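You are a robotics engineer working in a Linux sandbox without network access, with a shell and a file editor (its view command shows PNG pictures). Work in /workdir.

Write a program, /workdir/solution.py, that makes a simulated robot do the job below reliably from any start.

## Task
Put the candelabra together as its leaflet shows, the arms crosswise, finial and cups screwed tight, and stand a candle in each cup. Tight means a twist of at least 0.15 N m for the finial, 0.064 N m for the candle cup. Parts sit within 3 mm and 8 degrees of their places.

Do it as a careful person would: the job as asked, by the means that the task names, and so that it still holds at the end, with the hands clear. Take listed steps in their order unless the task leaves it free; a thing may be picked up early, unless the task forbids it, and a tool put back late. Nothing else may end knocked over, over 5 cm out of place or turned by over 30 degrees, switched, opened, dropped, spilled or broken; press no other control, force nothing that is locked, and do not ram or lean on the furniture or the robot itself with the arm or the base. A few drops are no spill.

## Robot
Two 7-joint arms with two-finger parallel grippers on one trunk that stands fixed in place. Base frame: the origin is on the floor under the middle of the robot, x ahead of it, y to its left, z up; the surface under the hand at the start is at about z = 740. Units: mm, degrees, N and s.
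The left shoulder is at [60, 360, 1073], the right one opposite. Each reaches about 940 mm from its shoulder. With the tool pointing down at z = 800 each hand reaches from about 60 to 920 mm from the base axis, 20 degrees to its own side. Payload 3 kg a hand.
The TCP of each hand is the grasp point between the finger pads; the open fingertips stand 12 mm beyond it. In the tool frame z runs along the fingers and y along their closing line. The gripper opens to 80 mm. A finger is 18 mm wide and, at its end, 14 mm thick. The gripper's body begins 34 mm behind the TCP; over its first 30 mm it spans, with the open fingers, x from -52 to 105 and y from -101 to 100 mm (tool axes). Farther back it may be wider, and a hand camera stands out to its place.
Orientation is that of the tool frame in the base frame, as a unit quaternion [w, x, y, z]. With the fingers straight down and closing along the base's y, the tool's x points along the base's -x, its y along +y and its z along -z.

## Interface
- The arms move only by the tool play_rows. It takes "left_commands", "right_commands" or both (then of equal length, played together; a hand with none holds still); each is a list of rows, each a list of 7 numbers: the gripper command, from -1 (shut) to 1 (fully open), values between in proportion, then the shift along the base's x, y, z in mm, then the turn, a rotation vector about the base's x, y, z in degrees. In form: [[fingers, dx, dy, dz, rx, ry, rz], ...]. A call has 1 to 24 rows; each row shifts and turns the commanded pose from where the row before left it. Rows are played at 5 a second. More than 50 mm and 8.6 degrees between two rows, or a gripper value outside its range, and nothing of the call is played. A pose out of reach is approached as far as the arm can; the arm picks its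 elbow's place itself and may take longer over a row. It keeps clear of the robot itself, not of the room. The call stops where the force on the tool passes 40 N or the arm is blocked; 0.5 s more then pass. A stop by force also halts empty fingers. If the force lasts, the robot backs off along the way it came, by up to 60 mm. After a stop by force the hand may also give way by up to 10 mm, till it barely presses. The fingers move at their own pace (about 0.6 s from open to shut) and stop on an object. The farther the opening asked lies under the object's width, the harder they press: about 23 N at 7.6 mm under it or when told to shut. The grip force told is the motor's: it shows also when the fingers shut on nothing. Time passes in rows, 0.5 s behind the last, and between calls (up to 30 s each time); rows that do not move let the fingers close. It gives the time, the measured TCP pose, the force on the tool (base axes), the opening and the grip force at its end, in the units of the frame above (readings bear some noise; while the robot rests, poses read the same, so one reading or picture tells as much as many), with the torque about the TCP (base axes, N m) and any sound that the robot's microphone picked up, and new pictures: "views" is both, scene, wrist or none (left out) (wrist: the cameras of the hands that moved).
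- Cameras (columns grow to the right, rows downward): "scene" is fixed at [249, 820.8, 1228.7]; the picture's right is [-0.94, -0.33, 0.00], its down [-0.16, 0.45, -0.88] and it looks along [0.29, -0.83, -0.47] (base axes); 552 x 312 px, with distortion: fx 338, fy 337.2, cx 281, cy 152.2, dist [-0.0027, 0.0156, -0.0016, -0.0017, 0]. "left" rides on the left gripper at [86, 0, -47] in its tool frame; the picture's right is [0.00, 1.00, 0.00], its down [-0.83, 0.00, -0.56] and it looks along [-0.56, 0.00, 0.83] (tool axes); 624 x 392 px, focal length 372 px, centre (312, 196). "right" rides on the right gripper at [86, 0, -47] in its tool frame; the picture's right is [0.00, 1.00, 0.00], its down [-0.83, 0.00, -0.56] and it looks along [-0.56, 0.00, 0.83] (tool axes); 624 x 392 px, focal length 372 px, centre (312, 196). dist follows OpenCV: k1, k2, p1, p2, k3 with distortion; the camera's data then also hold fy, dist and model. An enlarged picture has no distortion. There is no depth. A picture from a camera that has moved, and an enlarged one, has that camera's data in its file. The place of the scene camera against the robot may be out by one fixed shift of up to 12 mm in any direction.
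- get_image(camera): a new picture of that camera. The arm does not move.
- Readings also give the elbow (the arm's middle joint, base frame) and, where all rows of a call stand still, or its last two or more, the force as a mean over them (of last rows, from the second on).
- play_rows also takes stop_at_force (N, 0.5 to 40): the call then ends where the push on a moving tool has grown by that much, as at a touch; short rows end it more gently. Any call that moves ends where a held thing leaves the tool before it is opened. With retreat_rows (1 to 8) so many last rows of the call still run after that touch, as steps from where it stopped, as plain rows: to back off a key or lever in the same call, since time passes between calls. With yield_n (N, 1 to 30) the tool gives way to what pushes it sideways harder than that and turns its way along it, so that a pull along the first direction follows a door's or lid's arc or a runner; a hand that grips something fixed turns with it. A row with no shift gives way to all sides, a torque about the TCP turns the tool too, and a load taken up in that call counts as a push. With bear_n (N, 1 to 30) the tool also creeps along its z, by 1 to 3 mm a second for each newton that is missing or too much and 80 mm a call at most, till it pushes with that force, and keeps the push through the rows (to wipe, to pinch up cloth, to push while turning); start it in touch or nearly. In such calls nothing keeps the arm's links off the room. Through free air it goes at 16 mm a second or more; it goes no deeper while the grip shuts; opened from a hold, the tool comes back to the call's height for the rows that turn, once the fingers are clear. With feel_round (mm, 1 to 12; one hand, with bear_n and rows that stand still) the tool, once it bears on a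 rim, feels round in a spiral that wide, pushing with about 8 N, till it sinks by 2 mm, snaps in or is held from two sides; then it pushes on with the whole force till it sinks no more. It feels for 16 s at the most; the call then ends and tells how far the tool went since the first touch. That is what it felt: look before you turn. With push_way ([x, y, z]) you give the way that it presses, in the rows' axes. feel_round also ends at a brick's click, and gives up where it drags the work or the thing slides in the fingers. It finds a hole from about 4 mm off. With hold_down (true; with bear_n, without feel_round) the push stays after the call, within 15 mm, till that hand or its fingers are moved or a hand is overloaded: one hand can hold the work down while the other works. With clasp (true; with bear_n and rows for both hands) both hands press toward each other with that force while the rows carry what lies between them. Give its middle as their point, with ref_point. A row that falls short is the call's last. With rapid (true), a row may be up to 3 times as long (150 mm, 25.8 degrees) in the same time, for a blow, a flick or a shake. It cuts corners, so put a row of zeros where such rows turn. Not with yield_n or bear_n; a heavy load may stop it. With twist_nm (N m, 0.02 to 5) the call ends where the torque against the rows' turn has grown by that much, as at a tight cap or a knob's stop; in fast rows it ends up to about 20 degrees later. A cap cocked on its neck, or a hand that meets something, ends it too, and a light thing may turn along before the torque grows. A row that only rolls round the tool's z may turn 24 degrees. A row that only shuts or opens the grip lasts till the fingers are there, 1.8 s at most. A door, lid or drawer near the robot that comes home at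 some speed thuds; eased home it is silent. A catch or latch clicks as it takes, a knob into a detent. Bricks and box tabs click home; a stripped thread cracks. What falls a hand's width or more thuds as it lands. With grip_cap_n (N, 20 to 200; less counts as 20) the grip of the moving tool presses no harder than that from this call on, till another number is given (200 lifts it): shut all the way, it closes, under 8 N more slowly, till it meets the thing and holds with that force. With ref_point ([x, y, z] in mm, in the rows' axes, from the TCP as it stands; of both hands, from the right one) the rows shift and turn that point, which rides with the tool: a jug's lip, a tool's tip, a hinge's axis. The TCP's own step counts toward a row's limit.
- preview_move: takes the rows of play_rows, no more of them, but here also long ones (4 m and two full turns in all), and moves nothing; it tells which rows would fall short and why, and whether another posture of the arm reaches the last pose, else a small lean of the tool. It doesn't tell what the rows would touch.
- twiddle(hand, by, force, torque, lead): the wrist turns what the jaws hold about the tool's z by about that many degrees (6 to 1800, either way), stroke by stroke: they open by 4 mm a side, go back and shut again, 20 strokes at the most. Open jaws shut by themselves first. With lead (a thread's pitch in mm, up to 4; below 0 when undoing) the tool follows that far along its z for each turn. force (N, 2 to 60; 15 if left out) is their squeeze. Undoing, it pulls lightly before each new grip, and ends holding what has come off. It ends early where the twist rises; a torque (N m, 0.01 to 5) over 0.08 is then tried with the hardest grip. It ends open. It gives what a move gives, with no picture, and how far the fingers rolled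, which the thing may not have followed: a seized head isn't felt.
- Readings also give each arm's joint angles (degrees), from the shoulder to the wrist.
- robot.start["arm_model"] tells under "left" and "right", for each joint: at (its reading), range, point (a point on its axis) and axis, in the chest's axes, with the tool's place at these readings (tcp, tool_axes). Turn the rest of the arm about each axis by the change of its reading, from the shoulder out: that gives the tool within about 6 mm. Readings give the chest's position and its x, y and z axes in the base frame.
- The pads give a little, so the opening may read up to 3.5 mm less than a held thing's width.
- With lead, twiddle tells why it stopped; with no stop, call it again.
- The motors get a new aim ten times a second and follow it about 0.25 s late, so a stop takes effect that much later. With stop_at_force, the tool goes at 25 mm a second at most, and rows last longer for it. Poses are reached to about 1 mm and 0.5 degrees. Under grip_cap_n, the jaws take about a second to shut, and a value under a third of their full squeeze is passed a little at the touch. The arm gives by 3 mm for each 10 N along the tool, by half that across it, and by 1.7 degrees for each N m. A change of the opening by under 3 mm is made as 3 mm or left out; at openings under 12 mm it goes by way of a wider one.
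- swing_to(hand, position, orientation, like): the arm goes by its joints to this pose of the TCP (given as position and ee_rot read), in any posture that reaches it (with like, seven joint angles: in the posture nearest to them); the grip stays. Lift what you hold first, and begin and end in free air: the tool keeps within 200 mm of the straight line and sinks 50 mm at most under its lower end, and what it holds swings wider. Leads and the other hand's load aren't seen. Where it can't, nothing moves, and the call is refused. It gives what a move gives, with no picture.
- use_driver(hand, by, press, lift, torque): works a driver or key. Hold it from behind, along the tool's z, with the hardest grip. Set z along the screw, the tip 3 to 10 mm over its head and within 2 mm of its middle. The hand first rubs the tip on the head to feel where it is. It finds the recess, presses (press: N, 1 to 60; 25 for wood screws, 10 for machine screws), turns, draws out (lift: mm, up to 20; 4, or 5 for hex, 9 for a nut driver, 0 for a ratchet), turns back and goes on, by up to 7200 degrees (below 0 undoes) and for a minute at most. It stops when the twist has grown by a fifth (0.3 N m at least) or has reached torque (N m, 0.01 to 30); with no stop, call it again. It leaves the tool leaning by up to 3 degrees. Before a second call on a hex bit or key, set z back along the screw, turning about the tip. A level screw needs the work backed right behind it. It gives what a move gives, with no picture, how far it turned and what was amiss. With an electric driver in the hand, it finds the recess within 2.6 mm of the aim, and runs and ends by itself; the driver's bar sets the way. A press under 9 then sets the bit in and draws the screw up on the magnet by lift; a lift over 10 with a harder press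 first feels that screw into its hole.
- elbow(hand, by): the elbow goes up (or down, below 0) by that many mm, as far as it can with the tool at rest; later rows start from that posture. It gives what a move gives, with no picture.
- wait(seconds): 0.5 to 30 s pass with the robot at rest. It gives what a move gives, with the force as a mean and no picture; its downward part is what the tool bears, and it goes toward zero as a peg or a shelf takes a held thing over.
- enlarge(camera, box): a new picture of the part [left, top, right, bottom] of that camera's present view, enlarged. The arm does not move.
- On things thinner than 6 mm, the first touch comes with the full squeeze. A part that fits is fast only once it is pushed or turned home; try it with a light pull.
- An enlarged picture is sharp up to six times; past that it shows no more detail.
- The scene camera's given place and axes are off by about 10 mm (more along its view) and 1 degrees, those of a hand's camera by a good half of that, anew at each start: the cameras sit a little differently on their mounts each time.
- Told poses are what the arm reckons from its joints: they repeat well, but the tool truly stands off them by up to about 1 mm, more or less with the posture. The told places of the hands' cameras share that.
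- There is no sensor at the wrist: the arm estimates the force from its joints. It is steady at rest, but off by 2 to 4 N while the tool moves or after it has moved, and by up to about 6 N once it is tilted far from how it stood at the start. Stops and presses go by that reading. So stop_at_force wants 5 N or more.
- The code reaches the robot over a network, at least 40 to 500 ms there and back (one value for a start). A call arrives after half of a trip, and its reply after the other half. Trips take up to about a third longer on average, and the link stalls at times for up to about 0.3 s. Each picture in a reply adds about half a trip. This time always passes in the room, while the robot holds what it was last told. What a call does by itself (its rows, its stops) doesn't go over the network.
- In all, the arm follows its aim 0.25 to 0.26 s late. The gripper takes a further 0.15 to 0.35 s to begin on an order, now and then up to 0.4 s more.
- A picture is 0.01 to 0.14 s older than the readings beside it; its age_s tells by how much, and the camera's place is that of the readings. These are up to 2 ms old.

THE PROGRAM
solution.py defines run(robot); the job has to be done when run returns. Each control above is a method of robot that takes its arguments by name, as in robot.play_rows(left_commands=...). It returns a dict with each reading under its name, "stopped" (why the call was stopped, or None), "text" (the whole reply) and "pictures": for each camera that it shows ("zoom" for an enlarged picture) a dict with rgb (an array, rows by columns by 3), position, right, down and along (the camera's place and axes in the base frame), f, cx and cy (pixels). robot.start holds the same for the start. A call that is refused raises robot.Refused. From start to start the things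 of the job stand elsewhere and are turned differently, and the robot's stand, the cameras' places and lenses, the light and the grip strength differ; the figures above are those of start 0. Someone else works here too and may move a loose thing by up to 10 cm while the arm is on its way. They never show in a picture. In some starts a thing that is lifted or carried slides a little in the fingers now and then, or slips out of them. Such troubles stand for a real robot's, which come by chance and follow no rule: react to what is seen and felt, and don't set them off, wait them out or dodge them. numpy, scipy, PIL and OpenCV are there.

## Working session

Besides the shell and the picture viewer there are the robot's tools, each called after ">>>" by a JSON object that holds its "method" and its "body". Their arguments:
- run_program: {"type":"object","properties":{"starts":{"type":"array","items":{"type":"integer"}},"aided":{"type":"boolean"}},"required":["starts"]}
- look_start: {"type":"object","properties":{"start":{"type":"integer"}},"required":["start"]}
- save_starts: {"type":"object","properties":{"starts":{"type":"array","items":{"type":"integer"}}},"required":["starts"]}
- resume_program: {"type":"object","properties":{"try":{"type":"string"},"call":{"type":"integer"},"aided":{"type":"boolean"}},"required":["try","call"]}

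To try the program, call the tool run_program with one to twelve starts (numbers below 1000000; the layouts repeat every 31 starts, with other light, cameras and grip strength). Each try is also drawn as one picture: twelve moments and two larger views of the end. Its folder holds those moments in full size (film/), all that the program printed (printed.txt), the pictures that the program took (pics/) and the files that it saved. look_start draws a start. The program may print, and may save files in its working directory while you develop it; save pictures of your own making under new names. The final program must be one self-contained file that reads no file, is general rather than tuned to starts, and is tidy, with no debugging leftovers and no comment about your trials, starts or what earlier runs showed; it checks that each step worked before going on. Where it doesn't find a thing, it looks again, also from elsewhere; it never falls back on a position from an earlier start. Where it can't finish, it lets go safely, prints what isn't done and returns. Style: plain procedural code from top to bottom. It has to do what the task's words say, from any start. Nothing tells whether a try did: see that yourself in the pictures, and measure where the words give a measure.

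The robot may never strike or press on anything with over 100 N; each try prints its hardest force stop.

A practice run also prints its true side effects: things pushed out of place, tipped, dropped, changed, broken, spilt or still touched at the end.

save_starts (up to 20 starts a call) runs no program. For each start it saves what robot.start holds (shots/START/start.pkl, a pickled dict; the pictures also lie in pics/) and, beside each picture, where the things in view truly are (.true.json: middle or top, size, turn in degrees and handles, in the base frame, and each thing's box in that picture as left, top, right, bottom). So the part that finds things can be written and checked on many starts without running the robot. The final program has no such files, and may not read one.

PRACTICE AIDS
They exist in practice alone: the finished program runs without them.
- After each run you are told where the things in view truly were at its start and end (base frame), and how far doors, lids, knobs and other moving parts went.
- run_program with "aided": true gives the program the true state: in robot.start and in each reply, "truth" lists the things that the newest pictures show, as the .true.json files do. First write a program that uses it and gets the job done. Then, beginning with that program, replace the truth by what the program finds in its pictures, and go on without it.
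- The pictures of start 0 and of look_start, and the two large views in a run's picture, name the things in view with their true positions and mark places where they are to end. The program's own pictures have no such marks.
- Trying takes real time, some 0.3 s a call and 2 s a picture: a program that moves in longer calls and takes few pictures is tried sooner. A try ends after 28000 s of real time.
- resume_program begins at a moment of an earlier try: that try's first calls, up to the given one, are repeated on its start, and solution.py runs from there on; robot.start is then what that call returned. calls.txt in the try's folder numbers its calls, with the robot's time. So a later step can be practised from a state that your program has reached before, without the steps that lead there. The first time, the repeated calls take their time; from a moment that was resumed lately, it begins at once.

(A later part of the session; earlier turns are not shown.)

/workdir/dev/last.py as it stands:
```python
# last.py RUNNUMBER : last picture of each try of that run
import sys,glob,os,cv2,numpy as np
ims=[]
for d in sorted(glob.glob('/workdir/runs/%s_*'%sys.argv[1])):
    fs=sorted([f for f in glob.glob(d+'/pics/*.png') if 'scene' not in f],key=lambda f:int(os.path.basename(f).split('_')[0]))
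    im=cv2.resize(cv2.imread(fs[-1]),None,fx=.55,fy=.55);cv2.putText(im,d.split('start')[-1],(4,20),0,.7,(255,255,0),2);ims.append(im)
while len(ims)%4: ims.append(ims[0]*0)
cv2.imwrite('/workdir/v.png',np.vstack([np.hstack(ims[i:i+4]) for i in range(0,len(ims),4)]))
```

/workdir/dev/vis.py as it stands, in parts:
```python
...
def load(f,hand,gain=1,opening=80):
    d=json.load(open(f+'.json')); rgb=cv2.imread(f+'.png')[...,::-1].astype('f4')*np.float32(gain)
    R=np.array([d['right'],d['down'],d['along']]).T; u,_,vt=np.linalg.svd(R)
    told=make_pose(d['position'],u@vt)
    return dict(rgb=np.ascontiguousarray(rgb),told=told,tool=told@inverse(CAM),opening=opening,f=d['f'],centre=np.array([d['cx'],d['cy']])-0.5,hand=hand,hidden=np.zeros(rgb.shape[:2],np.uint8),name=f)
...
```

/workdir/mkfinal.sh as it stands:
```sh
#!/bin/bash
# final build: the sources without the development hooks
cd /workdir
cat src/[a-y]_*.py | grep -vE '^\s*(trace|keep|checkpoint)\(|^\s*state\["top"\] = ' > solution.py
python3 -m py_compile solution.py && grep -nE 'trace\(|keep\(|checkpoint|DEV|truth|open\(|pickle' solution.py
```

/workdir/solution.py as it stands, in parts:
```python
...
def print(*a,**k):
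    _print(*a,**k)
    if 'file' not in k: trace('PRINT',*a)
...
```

```bash
cd /workdir; cp -r src src_old10; ./mkfinal.sh; echo "rc $? (1 = no leftovers)"; wc -l solution.py; awk 'length>120{print FILENAME": "FNR": "length}' solution.py; python3 -m pyflakes solution.py 2>&1 | head; python3 - <<'E'
import ast,re
s=open('solution.py').read();t=ast.parse(s)
names=[n.name for n in t.body if isinstance(n,(ast.FunctionDef,ast.ClassDef))]+[x.id for n in t.body if isinstance(n,ast.Assign) for g in n.targets for x in ast.walk(g) if isinstance(x,ast.Name)]
print('unused',[n for n in names if len(re.findall(r'\b'+n+r'\b',s))<2],'dups',[n for n in set(names) if names.count(n)>1])
E
tail -18 solution.py; md5sum solution.py
```

```text
rc 1 (1 = no leftovers)
2126 solution.py
python3.13: No module named pyflakes
unused [] dups []
        print(f"the {hand} hand has stopped: {setback}")


def run(robot):
    state.clear()
    state.update(robot=robot, reply=robot.start, model=robot.start["arm_model"], things=[], held={}, gain={}, doubt=9.0,
                 mount={}, failed=[], awkward=[], mirages=[], opening={hand: 80 for hand in HANDS})
    state["aim"] = {hand: measured(hand) for hand in HANDS}
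    for hand in HANDS:
        make_view(hand, robot.start["pictures"][hand])
    try:
        persist(survey)
        build()
        print("the candelabra is complete")
    except Setback as setback:
        print(f"not finished, as {setback}; not in place: {undone()}")
    for hand in HANDS if things_of("post") else ():
        retire(hand)
fd6c1550ed1a242ecdf7af519701ec63  solution.py
```

>>> {"method": "run_program", "body": {"starts": [169,170,171,172,173,174,175,176,178,179,180,181]}}

```text
start 169: the program ran to its end; ended at 1843 s after 844 calls; force stops 0; side effects: none; picture: runs/061_start169/film.png
truly, at the start (base frame, mm): candelabra foot middle [486.0, -19.0, 813.0], turned 75.0 degrees; bell cover middle [693.0, 19.0, 758.0], turned 73.0 degrees; long arm middle [773.0, 213.0, 752.0], turned -85.0 degrees; black bead middle [773.0, -56.0, 758.0], turned 31.0 degrees; short arm middle [685.0, 239.0, 751.0], turned -79.0 degrees; collar middle [593.0, 152.0, 746.0], turned 45.0 degrees; votive candle middle [536.0, -323.0, 763.0], turned 174.0 degrees; votive candle middle [795.0, -171.0, 763.0], turned 169.0 degrees; votive candle middle [732.0, -184.0, 763.0], turned 64.0 degrees; votive candle middle [710.0, -284.0, 763.0], turned -89.0 degrees; finial middle [430.0, 293.0, 753.0], turned 135.0 degrees; candle cup middle [527.0, -175.0, 759.0], turned -100.0 degrees; candle cup middle [654.0, -148.0, 759.0], turned -59.0 degrees; candle cup middle [636.0, -72.0, 759.0], turned 100.0 degrees; candle cup middle [677.0, -456.0, 759.0], turned 180.0 degrees
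truly, at the end (base frame, mm): candelabra foot middle [485.0, -21.0, 812.0], turned 73.0 degrees; bell cover middle [486.0, -20.0, 778.0], turned 75.0 degrees; long arm middle [485.0, -21.0, 808.0], turned -16.0 degrees; black bead middle [485.0, -21.0, 828.0], turned 23.0 degrees; short arm middle [486.0, -22.0, 857.0], turned -108.0 degrees; collar middle [485.0, -22.0, 866.0], turned 44.0 degrees; votive candle middle [389.0, 6.0, 850.0], turned -2.0 degrees; votive candle middle [466.0, -84.0, 899.0], turned -170.0 degrees; votive candle middle [582.0, -50.0, 850.0], turned 168.0 degrees; votive candle middle [504.0, 40.0, 899.0], turned -116.0 degrees; finial middle [485.0, -21.0, 896.0], turned 39.0 degrees; candle cup middle [581.0, -49.0, 830.0], turned -28.0 degrees; candle cup middle [389.0, 6.0, 830.0], turned 103.0 degrees; candle cup middle [505.0, 39.0, 879.0], turned -12.0 degrees; candle cup middle [466.0, -83.0, 879.0], turned 178.0 degrees
the candelabra is complete

start 170: the program ran to its end; ended at 1616 s after 765 calls; force stops 0; side effects: none; picture: runs/061_start170/film.png
truly, at the start (base frame, mm): candelabra foot middle [658.0, -87.0, 813.0], turned -5.0 degrees; bell cover middle [466.0, -65.0, 758.0], turned -15.0 degrees; long arm middle [718.0, 202.0, 752.0], turned -161.0 degrees; black bead middle [407.0, 50.0, 758.0], turned 81.0 degrees; short arm middle [668.0, 367.0, 751.0], turned -94.0 degrees; collar middle [584.0, 64.0, 746.0], turned -78.0 degrees; votive candle middle [542.0, -306.0, 763.0], turned 4.0 degrees; votive candle middle [651.0, -296.0, 763.0], turned -39.0 degrees; votive candle middle [726.0, -321.0, 763.0], turned -170.0 degrees; votive candle middle [754.0, -208.0, 763.0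], turned -63.0 degrees; finial middle [519.0, 180.0, 753.0], turned -174.0 degrees; candle cup middle [469.0, -274.0, 759.0], turned 126.0 degrees; candle cup middle [760.0, -544.0, 759.0], turned -28.0 degrees; candle cup middle [632.0, -522.0, 759.0], turned 4.0 degrees; candle cup middle [834.0, -396.0, 759.0], turned 153.0 degrees
truly, at the end (base frame, mm): candelabra foot middle [610.0, -30.0, 812.0], turned -4.0 degrees; bell cover middle [611.0, -29.0, 778.0], turned -21.0 degrees; long arm middle [610.0, -30.0, 808.0], turned 176.0 degrees; black bead middle [610.0, -30.0, 828.0], turned 78.0 degrees; short arm middle [610.0, -30.0, 857.0], turned -96.0 degrees; collar middle [610.0, -30.0, 866.0], turned -75.0 degrees; votive candle middle [617.0, 35.0, 899.0], turned -52.0 degrees; votive candle middle [509.0, -23.0, 850.0], turned 137.0 degrees; votive candle middle [603.0, -95.0, 899.0], turned -27.0 degrees; votive candle middle [710.0, -36.0, 850.0], turned 84.0 degrees; finial middle [610.0, -30.0, 896.0], turned -126.0 degrees; candle cup middle [710.0, -36.0, 830.0], turned -148.0 degrees; candle cup middle [603.0, -94.0, 879.0], turned -73.0 degrees; candle cup middle [617.0, 34.0, 879.0], turned -61.0 degrees; candle cup middle [510.0, -24.0, 830.0], turned 20.0 degrees
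the candelabra is complete

start 171: the program ran to its end; ended at 1795 s after 871 calls; force stops 0; side effects: none; picture: runs/061_start171/film.png
truly, at the start (base frame, mm): candelabra foot middle [667.0, -65.0, 813.0], turned -79.0 degrees; bell cover middle [485.0, -61.0, 758.0], turned -21.0 degrees; long arm middle [593.0, 343.0, 752.0], turned 3.0 degrees; black bead middle [666.0, 93.0, 758.0], turned 176.0 degrees; short arm middle [800.0, 203.0, 751.0], turned -85.0 degrees; collar middle [529.0, 180.0, 746.0], turned 68.0 degrees; votive candle middle [889.0, -384.0, 763.0], turned 143.0 degrees; votive candle middle [736.0, -329.0, 763.0], turned 101.0 degrees; votive candle middle [593.0, -194.0, 763.0], turned -103.0 degrees; votive candle middle [513.0, -189.0, 763.0], turned 83.0 degrees; finial middle [565.0, 414.0, 753.0], turned 35.0 degrees; candle cup middle [733.0, -260.0, 759.0], turned 16.0 degrees; candle cup middle [612.0, -289.0, 759.0], turned -39.0 degrees; candle cup middle [737.0, -533.0, 759.0], turned -144.0 degrees; candle cup middle [795.0, -163.0, 759.0], turned 62.0 degrees
truly, at the end (base frame, mm): candelabra foot middle [610.0, -31.0, 812.0], turned -92.0 degrees; bell cover middle [610.0, -30.0, 778.0], turned -29.0 degrees; long arm middle [610.0, -31.0, 808.0], turned 1.0 degrees; black bead middle [609.0, -30.0, 828.0], turned 178.0 degrees; short arm middle [610.0, -31.0, 857.0], turned -89.0 degrees; collar middle [610.0, -32.0, 866.0], turned 68.0 degrees; votive candle middle [611.0, -94.0, 899.0], turned -115.0 degrees; votive candle middle [608.0, 34.0, 899.0], turned 41.0 degrees; votive candle middle [710.0, -29.0, 850.0], turned -12.0 degrees; votive candle middle [509.0, -32.0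, 850.0], turned -96.0 degrees; finial middle [610.0, -31.0, 896.0], turned -29.0 degrees; candle cup middle [510.0, -33.0, 830.0], turned -52.0 degrees; candle cup middle [609.0, 33.0, 879.0], turned -105.0 degrees; candle cup middle [611.0, -95.0, 879.0], turned -11.0 degrees; candle cup middle [710.0, -29.0, 830.0], turned -160.0 degrees
setback: the cup is not where it was seen
setback: the cup slipped out of the fingers
the candelabra is complete

start 172: the program ran to its end; ended at 1779 s after 814 calls; force stops 0; side effects: none; picture: runs/061_start172/film.png
truly, at the start (base frame, mm): candelabra foot middle [671.0, -135.0, 813.0], turned -51.0 degrees; bell cover middle [414.0, -49.0, 758.0], turned 64.0 degrees; long arm middle [721.0, 112.0, 752.0], turned 89.0 degrees; black bead middle [631.0, 355.0, 758.0], turned 18.0 degrees; short arm middle [619.0, 130.0, 751.0], turned -109.0 degrees; collar middle [536.0, -71.0, 746.0], turned 26.0 degrees; votive candle middle [474.0, -471.0, 763.0], turned 85.0 degrees; votive candle middle [493.0, -540.0, 763.0], turned -105.0 degrees; votive candle middle [742.0, -258.0, 763.0], turned 177.0 degrees; votive candle middle [767.0, -442.0, 763.0], turned 140.0 degrees; finial middle [625.0, 274.0, 753.0], turned 47.0 degrees; candle cup middle [614.0, -276.0, 759.0], turned 149.0 degrees; candle cup middle [402.0, -349.0, 759.0], turned 164.0 degrees; candle cup middle [521.0, -177.0, 759.0], turned -159.0 degrees; candle cup middle [469.0, -262.0, 759.0], turned 41.0 degrees
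truly, at the end (base frame, mm): candelabra foot middle [610.0, -30.0, 812.0], turned -93.0 degrees; bell cover middle [610.0, -30.0, 778.0], turned 63.0 degrees; long arm middle [609.0, -30.0, 808.0], turned -3.0 degrees; black bead middle [609.0, -31.0, 828.0], turned 1.0 degrees; short arm middle [610.0, -30.0, 857.0], turned -93.0 degrees; collar middle [610.0, -29.0, 866.0], turned 14.0 degrees; votive candle middle [613.0, 35.0, 899.0], turned 42.0 degrees; votive candle middle [607.0, -94.0, 899.0], turned 32.0 degrees; votive candle middle [709.0, -35.0, 850.0], turned -146.0 degrees; votive candle middle [509.0, -25.0, 850.0], turned -43.0 degrees; finial middle [610.0, -30.0, 896.0], turned 20.0 degrees; candle cup middle [509.0, -25.0, 830.0], turned -38.0 degrees; candle cup middle [606.0, -94.0, 879.0], turned -148.0 degrees; candle cup middle [709.0, -35.0, 830.0], turned -68.0 degrees; candle cup middle [614.0, 34.0, 879.0], turned -26.0 degrees
the candelabra is complete

start 173: the program ran to its end; ended at 1968 s after 866 calls; force stops 1, the hardest at 40 N; side effects: none; picture: runs/061_start173/film.png
truly, at the start (base frame, mm): candelabra foot middle [782.0, -51.0, 813.0], turned -74.0 degrees; bell cover middle [687.0, 233.0, 758.0], turned 9.0 degrees; long arm middle [831.0, 200.0, 752.0], turned -94.0 degrees; black bead middle [755.0, 156.0, 758.0], turned 87.0 degrees; short arm middle [632.0, 133.0, 751.0], turned -1.0 degrees; collar middle [672.0, 315.0, 746.0], turned 78.0 degrees; votive candle middle [632.0, -128.0, 763.0], turned -115.0 degrees; votive candle middle [562.0, -103.0, 763.0], turned 92.0 degrees; votive candle middle [912.0, -395.0, 763.0], turned -36.0 degrees; votive candle middle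 [505.0, -232.0, 763.0], turned 161.0 degrees; finial middle [580.0, 254.0, 753.0], turned 6.0 degrees; candle cup middle [813.0, -223.0, 759.0], turned -142.0 degrees; candle cup middle [732.0, -279.0, 759.0], turned -6.0 degrees; candle cup middle [681.0, -207.0, 759.0], turned -170.0 degrees; candle cup middle [620.0, -405.0, 759.0], turned -146.0 degrees
truly, at the end (base frame, mm): candelabra foot middle [490.0, 27.0, 812.0], turned -2.0 degrees; bell cover middle [490.0, 27.0, 778.0], turned 5.0 degrees; long arm middle [490.0, 28.0, 808.0], turned 178.0 degrees; black bead middle [490.0, 27.0, 828.0], turned 82.0 degrees; short arm middle [490.0, 28.0, 857.0], turned 87.0 degrees; collar middle [489.0, 27.0, 866.0], turned 78.0 degrees; votive candle middle [389.0, 32.0, 850.0], turned 62.0 degrees; votive candle middle [591.0, 24.0, 850.0], turned 140.0 degrees; votive candle middle [488.0, -37.0, 899.0], turned 60.0 degrees; votive candle middle [492.0, 92.0, 899.0], turned 119.0 degrees; finial middle [490.0, 27.0, 896.0], turned -33.0 degrees; candle cup middle [493.0, 92.0, 879.0], turned 0.0 degrees; candle cup middle [390.0, 32.0, 830.0], turned 173.0 degrees; candle cup middle [590.0, 24.0, 830.0], turned -86.0 degrees; candle cup middle [488.0, -36.0, 879.0], turned -153.0 degrees
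setback: turning the cup: the force on the tool passed its limit at 40 N (the readings are from after the stop); the commanded pose is now the measured one
the candelabra is complete

start 174: the program ran to its end; ended at 1848 s after 837 calls; force stops 0; side effects: none; picture: runs/061_start174/film.png
truly, at the start (base frame, mm): candelabra foot middle [675.0, -42.0, 813.0], turned -91.0 degrees; bell cover middle [501.0, 63.0, 758.0], turned 116.0 degrees; long arm middle [788.0, 299.0, 752.0], turned -96.0 degrees; black bead middle [808.0, -53.0, 758.0], turned -156.0 degrees; short arm middle [687.0, 128.0, 751.0], turned -96.0 degrees; collar middle [582.0, 214.0, 746.0], turned 5.0 degrees; votive candle middle [664.0, -211.0, 763.0], turned 103.0 degrees; votive candle middle [775.0, -179.0, 763.0], turned 148.0 degrees; votive candle middle [550.0, -289.0, 763.0], turned -27.0 degrees; votive candle middle [743.0, -335.0, 763.0], turned -140.0 degrees; finial middle [612.0, 385.0, 753.0], turned -142.0 degrees; candle cup middle [595.0, -179.0, 759.0], turned 164.0 degrees; candle cup middle [513.0, -30.0, 759.0], turned -35.0 degrees; candle cup middle [634.0, -291.0, 759.0], turned 62.0 degrees; candle cup middle [809.0, 70.0, 759.0], turned 80.0 degrees; candelabra leaflet middle [951.0, 3.0, 873.0], turned -89.0 degrees
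truly, at the end (base frame, mm): candelabra foot middle [490.0, -60.0, 812.0], turned -93.0 degrees; bell cover middle [490.0, -60.0, 778.0], turned 108.0 degrees; long arm middle [490.0, -59.0, 808.0], turned 178.0 degrees; black bead middle [490.0, -60.0, 828.0], turned -129.0 degrees; short arm middle [489.0, -60.0, 857.0], turned -93.0 degrees; collar middle [489.0, -59.0, 866.0], turned 7.0 degrees; votive candle middle [590.0, -62.0, 850.0], turned -171.0 degrees; votive candle middle [492.0, 5.0, 899.0], turned 95.0 degrees; votive candle middle [389.0, -56.0, 850.0], turned 151.0 degrees; votive candle middle [486.0, -125.0, 899.0], turned -3.0 degrees; finial middle [490.0, -60.0, 896.0], turned -105.0 degrees; candle cup middle [590.0, -63.0, 830.0], turned -118.0 degrees; candle cup middle [390.0, -55.0, 830.0], turned 50.0 degrees; candle cup middle [493.0, 4.0, 879.0], turned -84.0 degrees; candle cup middle [486.0, -124.0, 879.0], turned 157.0 degrees
setback: the post is not where it was seen
the candelabra is complete

start 175: the program ran to its end; ended at 1910 s after 913 calls; force stops 0; side effects: none; picture: runs/061_start175/film.png
truly, at the start (base frame, mm): candelabra foot middle [720.0, -70.0, 813.0], turned -109.0 degrees; bell cover middle [903.0, 253.0, 758.0], turned 38.0 degrees; long arm middle [741.0, 304.0, 752.0], turned 89.0 degrees; black bead middle [808.0, 81.0, 758.0], turned 35.0 degrees; short arm middle [659.0, 133.0, 751.0], turned -90.0 degrees; collar middle [739.0, 66.0, 746.0], turned 106.0 degrees; votive candle middle [805.0, -526.0, 763.0], turned 163.0 degrees; votive candle middle [472.0, -353.0, 763.0], turned 84.0 degrees; votive candle middle [626.0, -356.0, 763.0], turned 135.0 degrees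; votive candle middle [425.0, -203.0, 763.0], turned 22.0 degrees; finial middle [487.0, 77.0, 753.0], turned 133.0 degrees; candle cup middle [735.0, -374.0, 759.0], turned -171.0 degrees; candle cup middle [523.0, -156.0, 759.0], turned -12.0 degrees; candle cup middle [808.0, -332.0, 759.0], turned 47.0 degrees; candle cup middle [508.0, -79.0, 759.0], turned 69.0 degrees
truly, at the end (base frame, mm): candelabra foot middle [612.0, -29.0, 812.0], turned -91.0 degrees; bell cover middle [612.0, -29.0, 778.0], turned -13.0 degrees; long arm middle [612.0, -29.0, 808.0], turned -5.0 degrees; black bead middle [611.0, -29.0, 828.0], turned 87.0 degrees; short arm middle [612.0, -28.0, 857.0], turned -91.0 degrees; collar middle [612.0, -29.0, 866.0], turned 96.0 degrees; votive candle middle [612.0, -93.0, 899.0], turned -18.0 degrees; votive candle middle [613.0, 36.0, 899.0], turned 22.0 degrees; votive candle middle [511.0, -20.0, 850.0], turned -40.0 degrees; votive candle middle [712.0, -38.0, 850.0], turned 96.0 degrees; finial middle [612.0, -29.0, 896.0], turned 7.0 degrees; candle cup middle [611.0, -92.0, 879.0], turned -180.0 degrees; candle cup middle [711.0, -38.0, 830.0], turned 70.0 degrees; candle cup middle [613.0, 36.0, 879.0], turned -7.0 degrees; candle cup middle [512.0, -20.0, 830.0], turned -115.0 degrees
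setback: the short arm slipped out of the fingers
setback: the short arm is not in its place
the candelabra is complete

start 176: the program ran to its end; ended at 1798 s after 829 calls; force stops 0; side effects: none; picture: runs/061_start176/film.png
truly, at the start (base frame, mm): candelabra foot middle [691.0, -200.0, 813.0], turned 160.0 degrees; bell cover middle [668.0, 0.0, 758.0], turned 68.0 degrees; long arm middle [712.0, 206.0, 752.0], turned -91.0 degrees; black bead middle [809.0, 211.0, 758.0], turned 157.0 degrees; short arm middle [564.0, 94.0, 751.0], turned 103.0 degrees; collar middle [448.0, -37.0, 746.0], turned 141.0 degrees; votive candle middle [874.0, -298.0, 763.0], turned 178.0 degrees; votive candle middle [579.0, -419.0, 763.0], turned -149.0 degrees; votive candle middle [408.0, -289.0, 763.0], turned -63.0 degrees; votive candle middle [577.0, -594.0, 763.0], turned -10.0 degrees; finial middle [554.0, 288.0, 753.0], turned -159.0 degrees; candle cup middle [470.0, -593.0, 759.0], turned -152.0 degrees; candle cup middle [491.0, -497.0, 759.0], turned -15.0 degrees; candle cup middle [654.0, -371.0, 759.0], turned -49.0 degrees; candle cup middle [497.0, -249.0, 759.0], turned -168.0 degrees
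truly, at the end (base frame, mm): candelabra foot middle [581.0, -90.0, 812.0], turned 179.0 degrees; bell cover middle [580.0, -89.0, 778.0], turned 57.0 degrees; long arm middle [581.0, -90.0, 808.0], turned 179.0 degrees; black bead middle [581.0, -89.0, 828.0], turned 127.0 degrees; short arm middle [581.0, -90.0, 857.0], turned 89.0 degrees; collar middle [581.0, -90.0, 866.0], turned 139.0 degrees; votive candle middle [582.0, -25.0, 899.0], turned 47.0 degrees; votive candle middle [480.0, -88.0, 850.0], turned 30.0 degrees; votive candle middle [681.0, -92.0, 850.0], turned 15.0 degrees; votive candle middle [580.0, -155.0, 899.0], turned 20.0 degrees; finial middle [581.0, -90.0, 896.0], turned -114.0 degrees; candle cup middle [580.0, -154.0, 879.0], turned -126.0 degrees; candle cup middle [582.0, -26.0, 879.0], turned -80.0 degrees; candle cup middle [481.0, -88.0, 830.0], turned 139.0 degrees; candle cup middle [681.0, -92.0, 830.0], turned -83.0 degrees
the candelabra is complete

start 178: the program ran to its end; ended at 1655 s after 802 calls; force stops 0; side effects: none; picture: runs/061_start178/film.png
truly, at the start (base frame, mm): candelabra foot middle [651.0, -61.0, 813.0], turned 78.0 degrees; bell cover middle [429.0, 41.0, 758.0], turned 14.0 degrees; long arm middle [782.0, 202.0, 752.0], turned -77.0 degrees; black bead middle [397.0, 179.0, 758.0], turned 139.0 degrees; short arm middle [663.0, 190.0, 751.0], turned 68.0 degrees; collar middle [468.0, 232.0, 746.0], turned -101.0 degrees; votive candle middle [801.0, -115.0, 763.0], turned -89.0 degrees; votive candle middle [659.0, -371.0, 763.0], turned 60.0 degrees; votive candle middle [485.0, -165.0, 763.0], turned -143.0 degrees; votive candle middle [736.0, -295.0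, 763.0], turned -8.0 degrees; finial middle [825.0, 411.0, 753.0], turned -82.0 degrees; candle cup middle [768.0, -229.0, 759.0], turned -163.0 degrees; candle cup middle [908.0, -417.0, 759.0], turned 77.0 degrees; candle cup middle [791.0, -44.0, 759.0], turned 145.0 degrees; candle cup middle [658.0, -217.0, 759.0], turned 160.0 degrees
truly, at the end (base frame, mm): candelabra foot middle [579.0, -60.0, 812.0], turned 89.0 degrees; bell cover middle [578.0, -60.0, 778.0], turned 16.0 degrees; long arm middle [579.0, -60.0, 808.0], turned -2.0 degrees; black bead middle [579.0, -61.0, 828.0], turned 137.0 degrees; short arm middle [579.0, -60.0, 857.0], turned -89.0 degrees; collar middle [579.0, -60.0, 866.0], turned -99.0 degrees; votive candle middle [478.0, -57.0, 850.0], turned -120.0 degrees; votive candle middle [580.0, -125.0, 899.0], turned -150.0 degrees; votive candle middle [680.0, -64.0, 850.0], turned -5.0 degrees; votive candle middle [577.0, 5.0, 899.0], turned -68.0 degrees; finial middle [579.0, -60.0, 896.0], turned -115.0 degrees; candle cup middle [577.0, 4.0, 879.0], turned 123.0 degrees; candle cup middle [580.0, -124.0, 879.0], turned -1.0 degrees; candle cup middle [479.0, -58.0, 830.0], turned 6.0 degrees; candle cup middle [679.0, -63.0, 830.0], turned -108.0 degrees
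the candelabra is complete

start 179: the program ran to its end; ended at 1856 s after 846 calls; force stops 0; side effects: none; picture: runs/061_start179/film.png
truly, at the start (base frame, mm): candelabra foot middle [479.0, -177.0, 813.0], turned -95.0 degrees; bell cover middle [466.0, 50.0, 758.0], turned -12.0 degrees; long arm middle [826.0, 220.0, 752.0], turned -91.0 degrees; black bead middle [831.0, -35.0, 758.0], turned -20.0 degrees; short arm middle [730.0, 194.0, 751.0], turned 66.0 degrees; collar middle [763.0, 355.0, 746.0], turned -44.0 degrees; votive candle middle [784.0, -321.0, 763.0], turned 52.0 degrees; votive candle middle [731.0, -143.0, 763.0], turned 105.0 degrees; votive candle middle [711.0, -219.0, 763.0], turned 4.0 degrees; votive candle middle [788.0, -529.0, 763.0], turned 107.0 degrees; finial middle [701.0, -37.0, 753.0], turned -16.0 degrees; candle cup middle [620.0, 75.0, 759.0], turned 113.0 degrees; candle cup middle [540.0, -44.0, 759.0], turned -87.0 degrees; candle cup middle [805.0, -392.0, 759.0], turned -37.0 degrees; candle cup middle [611.0, -227.0, 759.0], turned 58.0 degrees
truly, at the end (base frame, mm): candelabra foot middle [487.0, -122.0, 812.0], turned -95.0 degrees; bell cover middle [486.0, -122.0, 778.0], turned -15.0 degrees; long arm middle [487.0, -121.0, 808.0], turned 175.0 degrees; black bead middle [487.0, -121.0, 828.0], turned 39.0 degrees; short arm middle [487.0, -122.0, 857.0], turned 85.0 degrees; collar middle [486.0, -123.0, 866.0], turned -52.0 degrees; votive candle middle [492.0, -58.0, 899.0], turned 8.0 degrees; votive candle middle [386.0, -113.0, 850.0], turned -69.0 degrees; votive candle middle [587.0, -129.0, 850.0], turned 90.0 degrees; votive candle middle [481.0,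 -186.0, 899.0], turned -108.0 degrees; finial middle [487.0, -122.0, 896.0], turned 117.0 degrees; candle cup middle [493.0, -58.0, 879.0], turned 21.0 degrees; candle cup middle [387.0, -113.0, 830.0], turned 0.0 degrees; candle cup middle [481.0, -185.0, 879.0], turned -43.0 degrees; candle cup middle [586.0, -130.0, 830.0], turned -179.0 degrees
the candelabra is complete

start 180: the program ran to its end; ended at 1897 s after 825 calls; force stops 0; side effects: none; picture: runs/061_start180/film.png
truly, at the start (base frame, mm): candelabra foot middle [664.0, -85.0, 813.0], turned -104.0 degrees; bell cover middle [580.0, 149.0, 758.0], turned -89.0 degrees; long arm middle [878.0, 366.0, 752.0], turned -100.0 degrees; black bead middle [704.0, 55.0, 758.0], turned -130.0 degrees; short arm middle [730.0, 184.0, 751.0], turned -89.0 degrees; collar middle [499.0, 131.0, 746.0], turned 129.0 degrees; votive candle middle [888.0, -300.0, 763.0], turned -75.0 degrees; votive candle middle [786.0, -146.0, 763.0], turned 152.0 degrees; votive candle middle [446.0, -351.0, 763.0], turned -9.0 degrees; votive candle middle [837.0, -391.0, 763.0], turned -31.0 degrees; finial middle [441.0, 186.0, 753.0], turned 10.0 degrees; candle cup middle [661.0, -268.0, 759.0], turned 173.0 degrees; candle cup middle [751.0, -292.0, 759.0], turned -36.0 degrees; candle cup middle [481.0, -244.0, 759.0], turned 132.0 degrees; candle cup middle [494.0, -121.0, 759.0], turned -82.0 degrees; candelabra leaflet middle [927.0, -17.0, 873.0], turned -89.0 degrees
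truly, at the end (base frame, mm): candelabra foot middle [580.0, -92.0, 812.0], turned -92.0 degrees; bell cover middle [580.0, -93.0, 778.0], turned -89.0 degrees; long arm middle [580.0, -92.0, 808.0], turned -2.0 degrees; black bead middle [580.0, -92.0, 828.0], turned -132.0 degrees; short arm middle [580.0, -92.0, 857.0], turned -93.0 degrees; collar middle [580.0, -93.0, 866.0], turned 125.0 degrees; votive candle middle [577.0, -157.0, 899.0], turned -29.0 degrees; votive candle middle [680.0, -96.0, 850.0], turned -50.0 degrees; votive candle middle [479.0, -89.0, 850.0], turned 169.0 degrees; finial middle [580.0, -92.0, 896.0], turned -125.0 degrees; candle cup middle [480.0, -88.0, 830.0], turned -11.0 degrees; candle cup middle [577.0, -156.0, 879.0], turned -42.0 degrees; candle cup middle [680.0, -96.0, 830.0], turned -137.0 degrees; candle cup middle [582.0, -28.0, 879.0], turned -155.0 degrees
the candelabra is complete

start 181: the program ran to its end; ended at 1739 s after 851 calls; force stops 0; side effects: none; picture: runs/061_start181/film.png
truly, at the start (base frame, mm): candelabra foot middle [725.0, -40.0, 813.0], turned -90.0 degrees; bell cover middle [607.0, 321.0, 758.0], turned -30.0 degrees; long arm middle [743.0, 220.0, 752.0], turned 178.0 degrees; black bead middle [431.0, 103.0, 758.0], turned -135.0 degrees; short arm middle [730.0, 143.0, 751.0], turned 173.0 degrees; collar middle [560.0, 171.0, 746.0], turned 50.0 degrees; votive candle middle [802.0, -271.0, 763.0], turned -131.0 degrees; votive candle middle [567.0, -282.0, 763.0], turned 59.0 degrees; votive candle middle [956.0, -322.0, 763.0], turned 158.0 degrees; votive candle middle [595.0, -47.0, 763.0], turned -112.0 degrees; finial middle [792.0, 355.0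, 753.0], turned -127.0 degrees; candle cup middle [730.0, -316.0, 759.0], turned 49.0 degrees; candle cup middle [775.0, -166.0, 759.0], turned -168.0 degrees; candle cup middle [551.0, -116.0, 759.0], turned 99.0 degrees; candle cup middle [840.0, 27.0, 759.0], turned 159.0 degrees
truly, at the end (base frame, mm): candelabra foot middle [611.0, -30.0, 812.0], turned -97.0 degrees; bell cover middle [611.0, -30.0, 778.0], turned -41.0 degrees; long arm middle [611.0, -30.0, 808.0], turned 173.0 degrees; black bead middle [611.0, -30.0, 828.0], turned -137.0 degrees; short arm middle [611.0, -30.0, 857.0], turned -97.0 degrees; collar middle [611.0, -31.0, 866.0], turned 39.0 degrees; votive candle middle [618.0, 34.0, 899.0], turned -177.0 degrees; votive candle middle [510.0, -18.0, 850.0], turned -118.0 degrees; votive candle middle [602.0, -94.0, 899.0], turned -129.0 degrees; votive candle middle [711.0, -42.0, 850.0], turned -30.0 degrees; finial middle [611.0, -30.0, 896.0], turned -83.0 degrees; candle cup middle [618.0, 33.0, 879.0], turned -25.0 degrees; candle cup middle [511.0, -18.0, 830.0], turned 19.0 degrees; candle cup middle [710.0, -42.0, 830.0], turned -178.0 degrees; candle cup middle [603.0, -94.0, 879.0], turned -104.0 degrees
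the candelabra is complete
```

```bash
cd /workdir; md5sum solution.py runs/061_start180/solution.py; cp solution.py solution_061.py; python3 dev/last.py 061; ls runs/061_start180 runs/061_start173; grep -n -iE 'limit|force' runs/061_start173/calls.txt | head; tail -3 runs/061_start173/calls.txt
```

```text
fd6c1550ed1a242ecdf7af519701ec63  solution.py
fd6c1550ed1a242ecdf7af519701ec63  runs/061_start180/solution.py
runs/061_start173:
calls.txt
film
film.png
pics
printed.txt
solution.py

runs/061_start180:
calls.txt
film
film.png
pics
printed.txt
solution.py
864 1965.0 s swing_to
865 1966.9 s play_rows
866 1968.1 s swing_to
```

View /workdir/runs/061_start180/film.png

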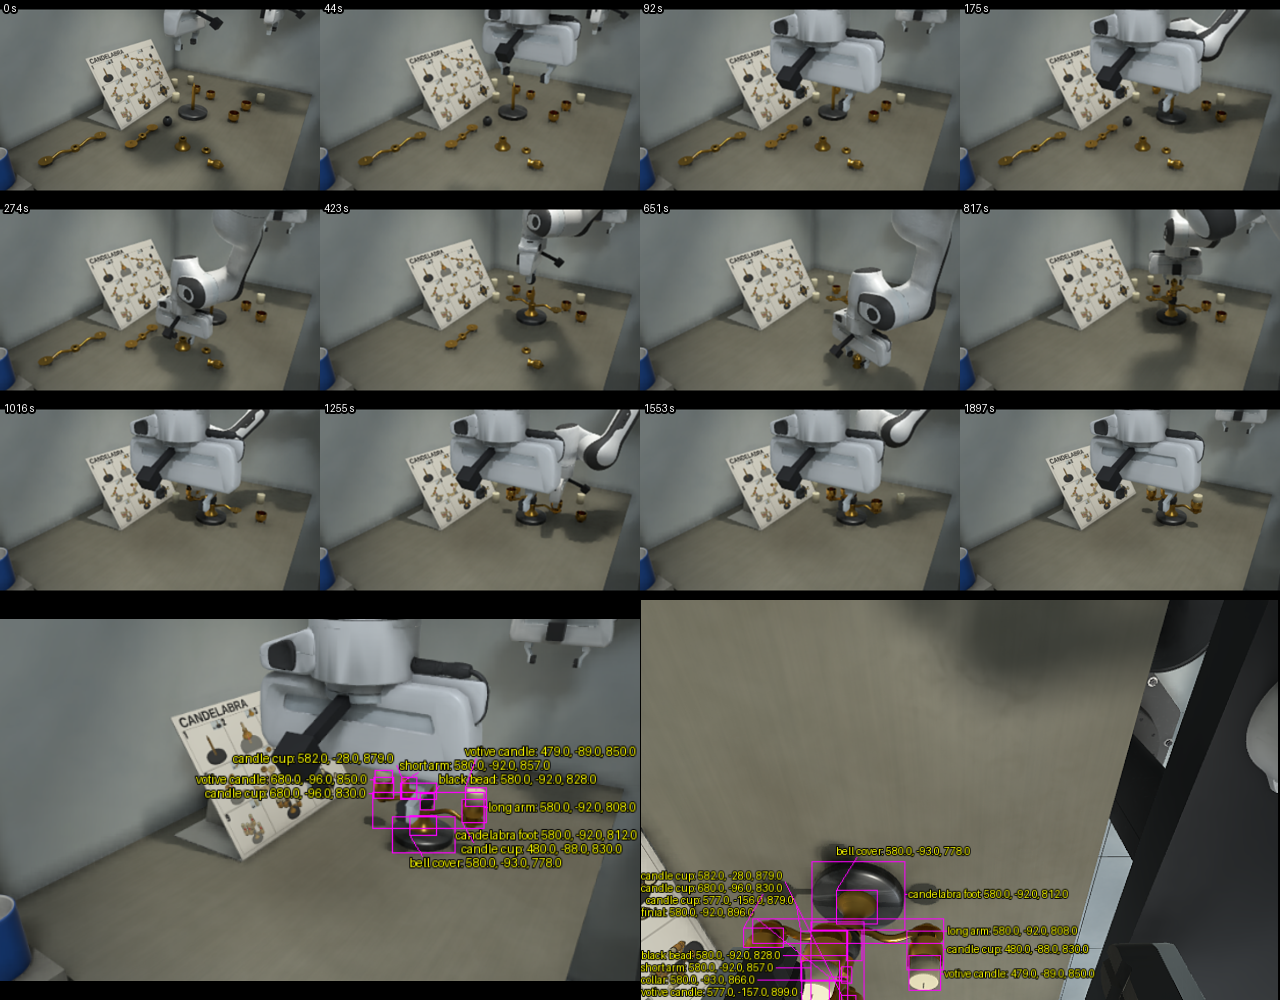

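View /workdir/v.png

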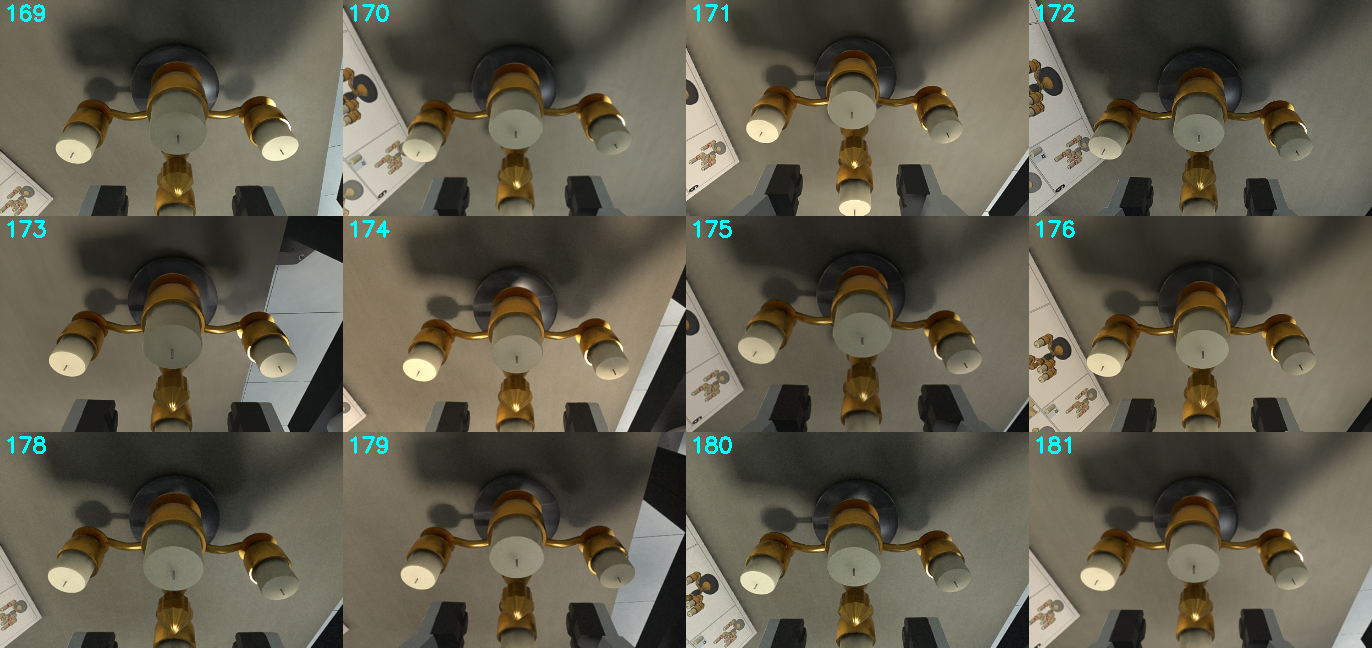

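```bash
cd /workdir; python3 - <<'E'
import glob,os,json,cv2,numpy as np
def pics(d): return sorted([f for f in glob.glob(d+'/pics/*.png') if 'scene' not in f],key=lambda f:int(os.path.basename(f).split('_')[0]))
fs=pics('runs/061_start180')[-5:]
for f in fs: print(f,np.round(json.load(open(f[:-3]+'json'))['position']))
L=[l.split() for l in open('runs/061_start173/calls.txt') if l.strip()]
tw=[i for i,l in enumerate(L) if l[-1]=='twiddle']
s=''.join({'twiddle':'T','play_rows':'.','get_image':'I','wait':'','swing_to':'s'}.get(l[-1],'?') for l in L[tw[0]:tw[-1]+30]);print(s)
k=2;idx={}
for i,l in enumerate(L):
    if l[-1]=='get_image': idx[i]=k;k+=1
P=pics('runs/061_start173');hit=[i for i in tw if any(L[j][-1]=='get_image' for j in range(i+1,i+8))]
print([(L[i][0],L[i][1],float(L[i][1])-float(L[i-1][1])) for i in hit])
ims=[cv2.imread(f) for f in (fs[0],fs[-1])]
if hit:
    after=[P[idx[i]] for i in idx if i>hit[0]][:4];before=[P[idx[i]] for i in idx if i<hit[0]][-1:]
    print(before,after);ims+=[cv2.imread(f) for f in (before[0],after[0],after[2],after[3])]
ims=[cv2.resize(m,None,fx=.8,fy=.8) for m in ims]
cv2.imwrite('v.png',np.vstack([np.hstack(ims[i:i+2]) for i in range(0,len(ims),2)]))
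E
```

```text
runs/061_start180/pics/853_right.png [ 688. -388.  858.]
runs/061_start180/pics/862_right.png [ 692. -379.  885.]
runs/061_start180/pics/872_right.png [ 638. -242. 1020.]
runs/061_start180/pics/875_right.png [ 508. -237. 1019.]
runs/061_start180/pics/887_right.png [ 572. -239. 1021.]
T..T..T..T..T..T..T..T.........................T..........Is..s.s.I.......ss.sI.I......I.......T.T.T.T.T.T.T.T.T.T.........Isss..I.......s..s.I.I........T.T.T.T.T.T.T.T.T.s.I.I.s.s.s..s.I....T.........I..s.s.s.I.......ss.s.sI.I........T.T.T.T.T.T.T.T.T........Iss...I........I.I........T.T.T.T.T.T.T.T.T........Is.I.......sI.I..
[('557', '1276.0', 18.200000000000045), ('559', '1304.3', 26.700000000000045)]
['runs/061_start173/pics/587_right.png'] ['runs/061_start173/pics/622_right.png', 'runs/061_start173/pics/625_right.png', 'runs/061_start173/pics/637_left.png', 'runs/061_start173/pics/653_left.png']
```

View /workdir/v.png

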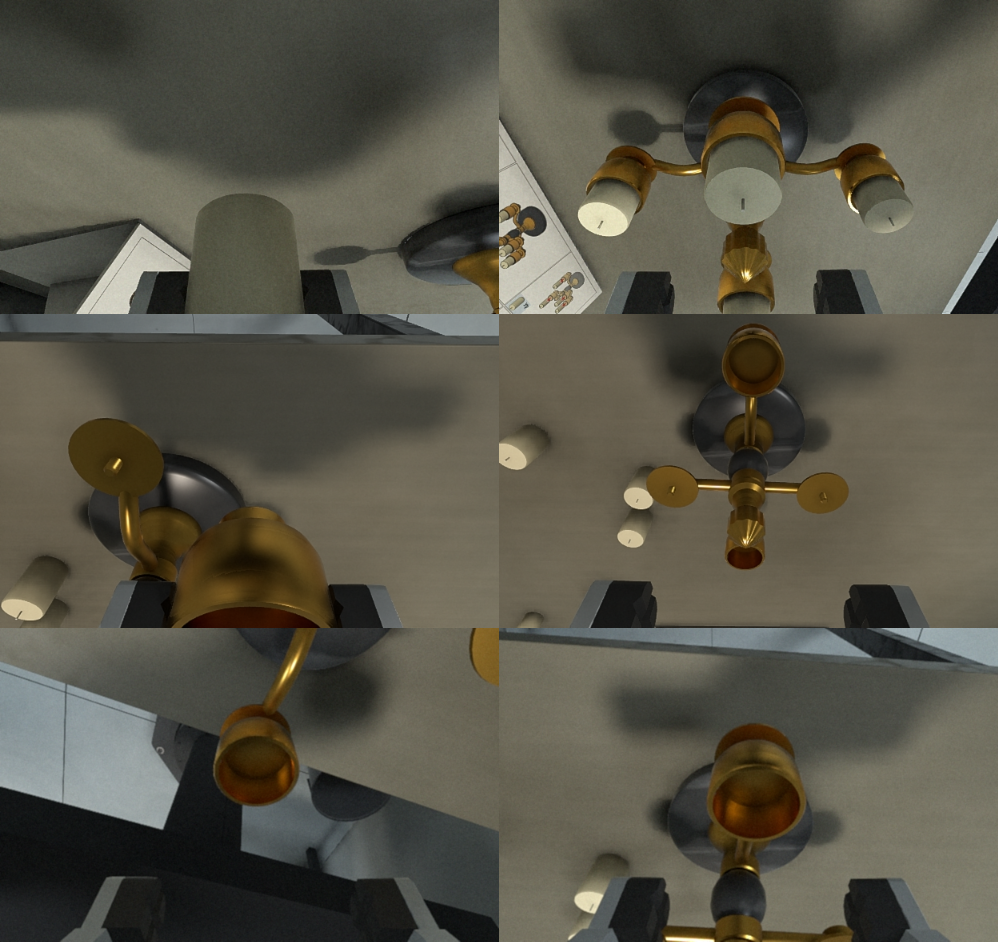

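```bash
cd /workdir; python3 - <<'E'
import glob,os,json,cv2,numpy as np
fs=sorted([f for f in glob.glob('runs/061_start180/pics/*.png') if 'scene' not in f],key=lambda f:int(os.path.basename(f).split('_')[0]))[-12:]
P=[np.array(json.load(open(f[:-3]+'json'))['position']) for f in fs]
for f,p in zip(fs,P): print(f[-14:],p.round())
k=min(range(len(fs)),key=lambda i:np.linalg.norm(P[i]-[585,55,1020]));print(fs[k])
cv2.imwrite('v.png',np.hstack([cv2.imread(fs[k]),cv2.imread(fs[-2])]))
E
python3 - <<'E'
# how each tightening ended: small-step turning calls after the last twiddle of each part
import glob
for d in sorted(glob.glob('/workdir/runs/061_*')):
    L=[l.split() for l in open(d+'/calls.txt') if l.strip()]
    s=''.join({'twiddle':'T','play_rows':'.','get_image':'I','wait':'','swing_to':'s'}.get(l[-1],'?') for l in L)
    import re
    print(d[-3:],[len(m) for m in re.findall(r'T(\.{4,})',s)])
E
```

```text
/790_right.png [397. -18. 970.]
/804_right.png [394. -84. 971.]
/808_right.png [ 753. -390.  884.]
/820_right.png [ 600.   80. 1020.]
/823_right.png [ 485.   20. 1020.]
/834_right.png [ 543.   50. 1021.]
/840_right.png [ 804. -371.  854.]
/853_right.png [ 688. -388.  858.]
/862_right.png [ 692. -379.  885.]
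/872_right.png [ 638. -242. 1020.]
/875_right.png [ 508. -237. 1019.]
/887_right.png [ 572. -239. 1021.]
runs/061_start180/pics/820_right.png
169 [8, 7, 9, 9, 11]
170 [12, 7, 8, 9, 8]
171 [8, 10, 8, 8, 10]
172 [7, 7, 7, 9, 9]
173 [25, 10, 9, 9, 8, 8]
174 [13, 7, 7, 7, 9]
175 [9, 10, 7, 7, 8]
176 [8, 12, 10, 8, 7]
178 [12, 8, 8, 9, 7]
179 [15, 8, 7, 7, 9]
180 [24, 10, 8, 8, 7]
181 [19, 12, 8, 8, 9]
```

View /workdir/v.png

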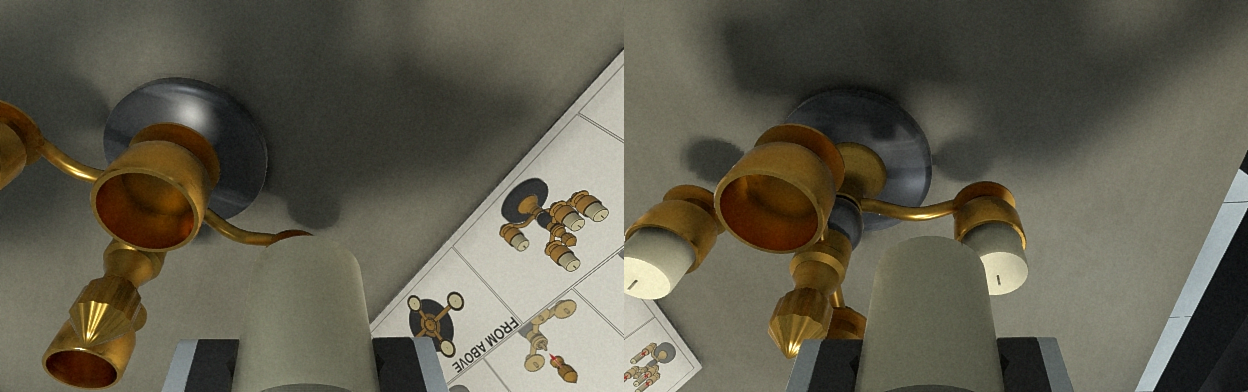

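```bash
cd /workdir; python3 - <<'E'
import cv2,numpy as np
a=cv2.imread('runs/061_start180/pics/834_right.png');b=cv2.imread('runs/061_start180/pics/887_right.png')
cv2.imwrite('v.png',np.hstack([a,cv2.resize(b[294:392,234:390],(624,392),interpolation=cv2.INTER_CUBIC)]))
E
cat runs/061_*/printed.txt | sort | uniq -c
```

```text
      1 setback: the cup is not where it was seen
      1 setback: the cup slipped out of the fingers
      1 setback: the post is not where it was seen
      1 setback: the short arm is not in its place
      1 setback: the short arm slipped out of the fingers
      1 setback: turning the cup: the force on the tool passed its limit at 40 N (the readings are from after the stop); the commanded pose is now the measured one
     12 the candelabra is complete
```

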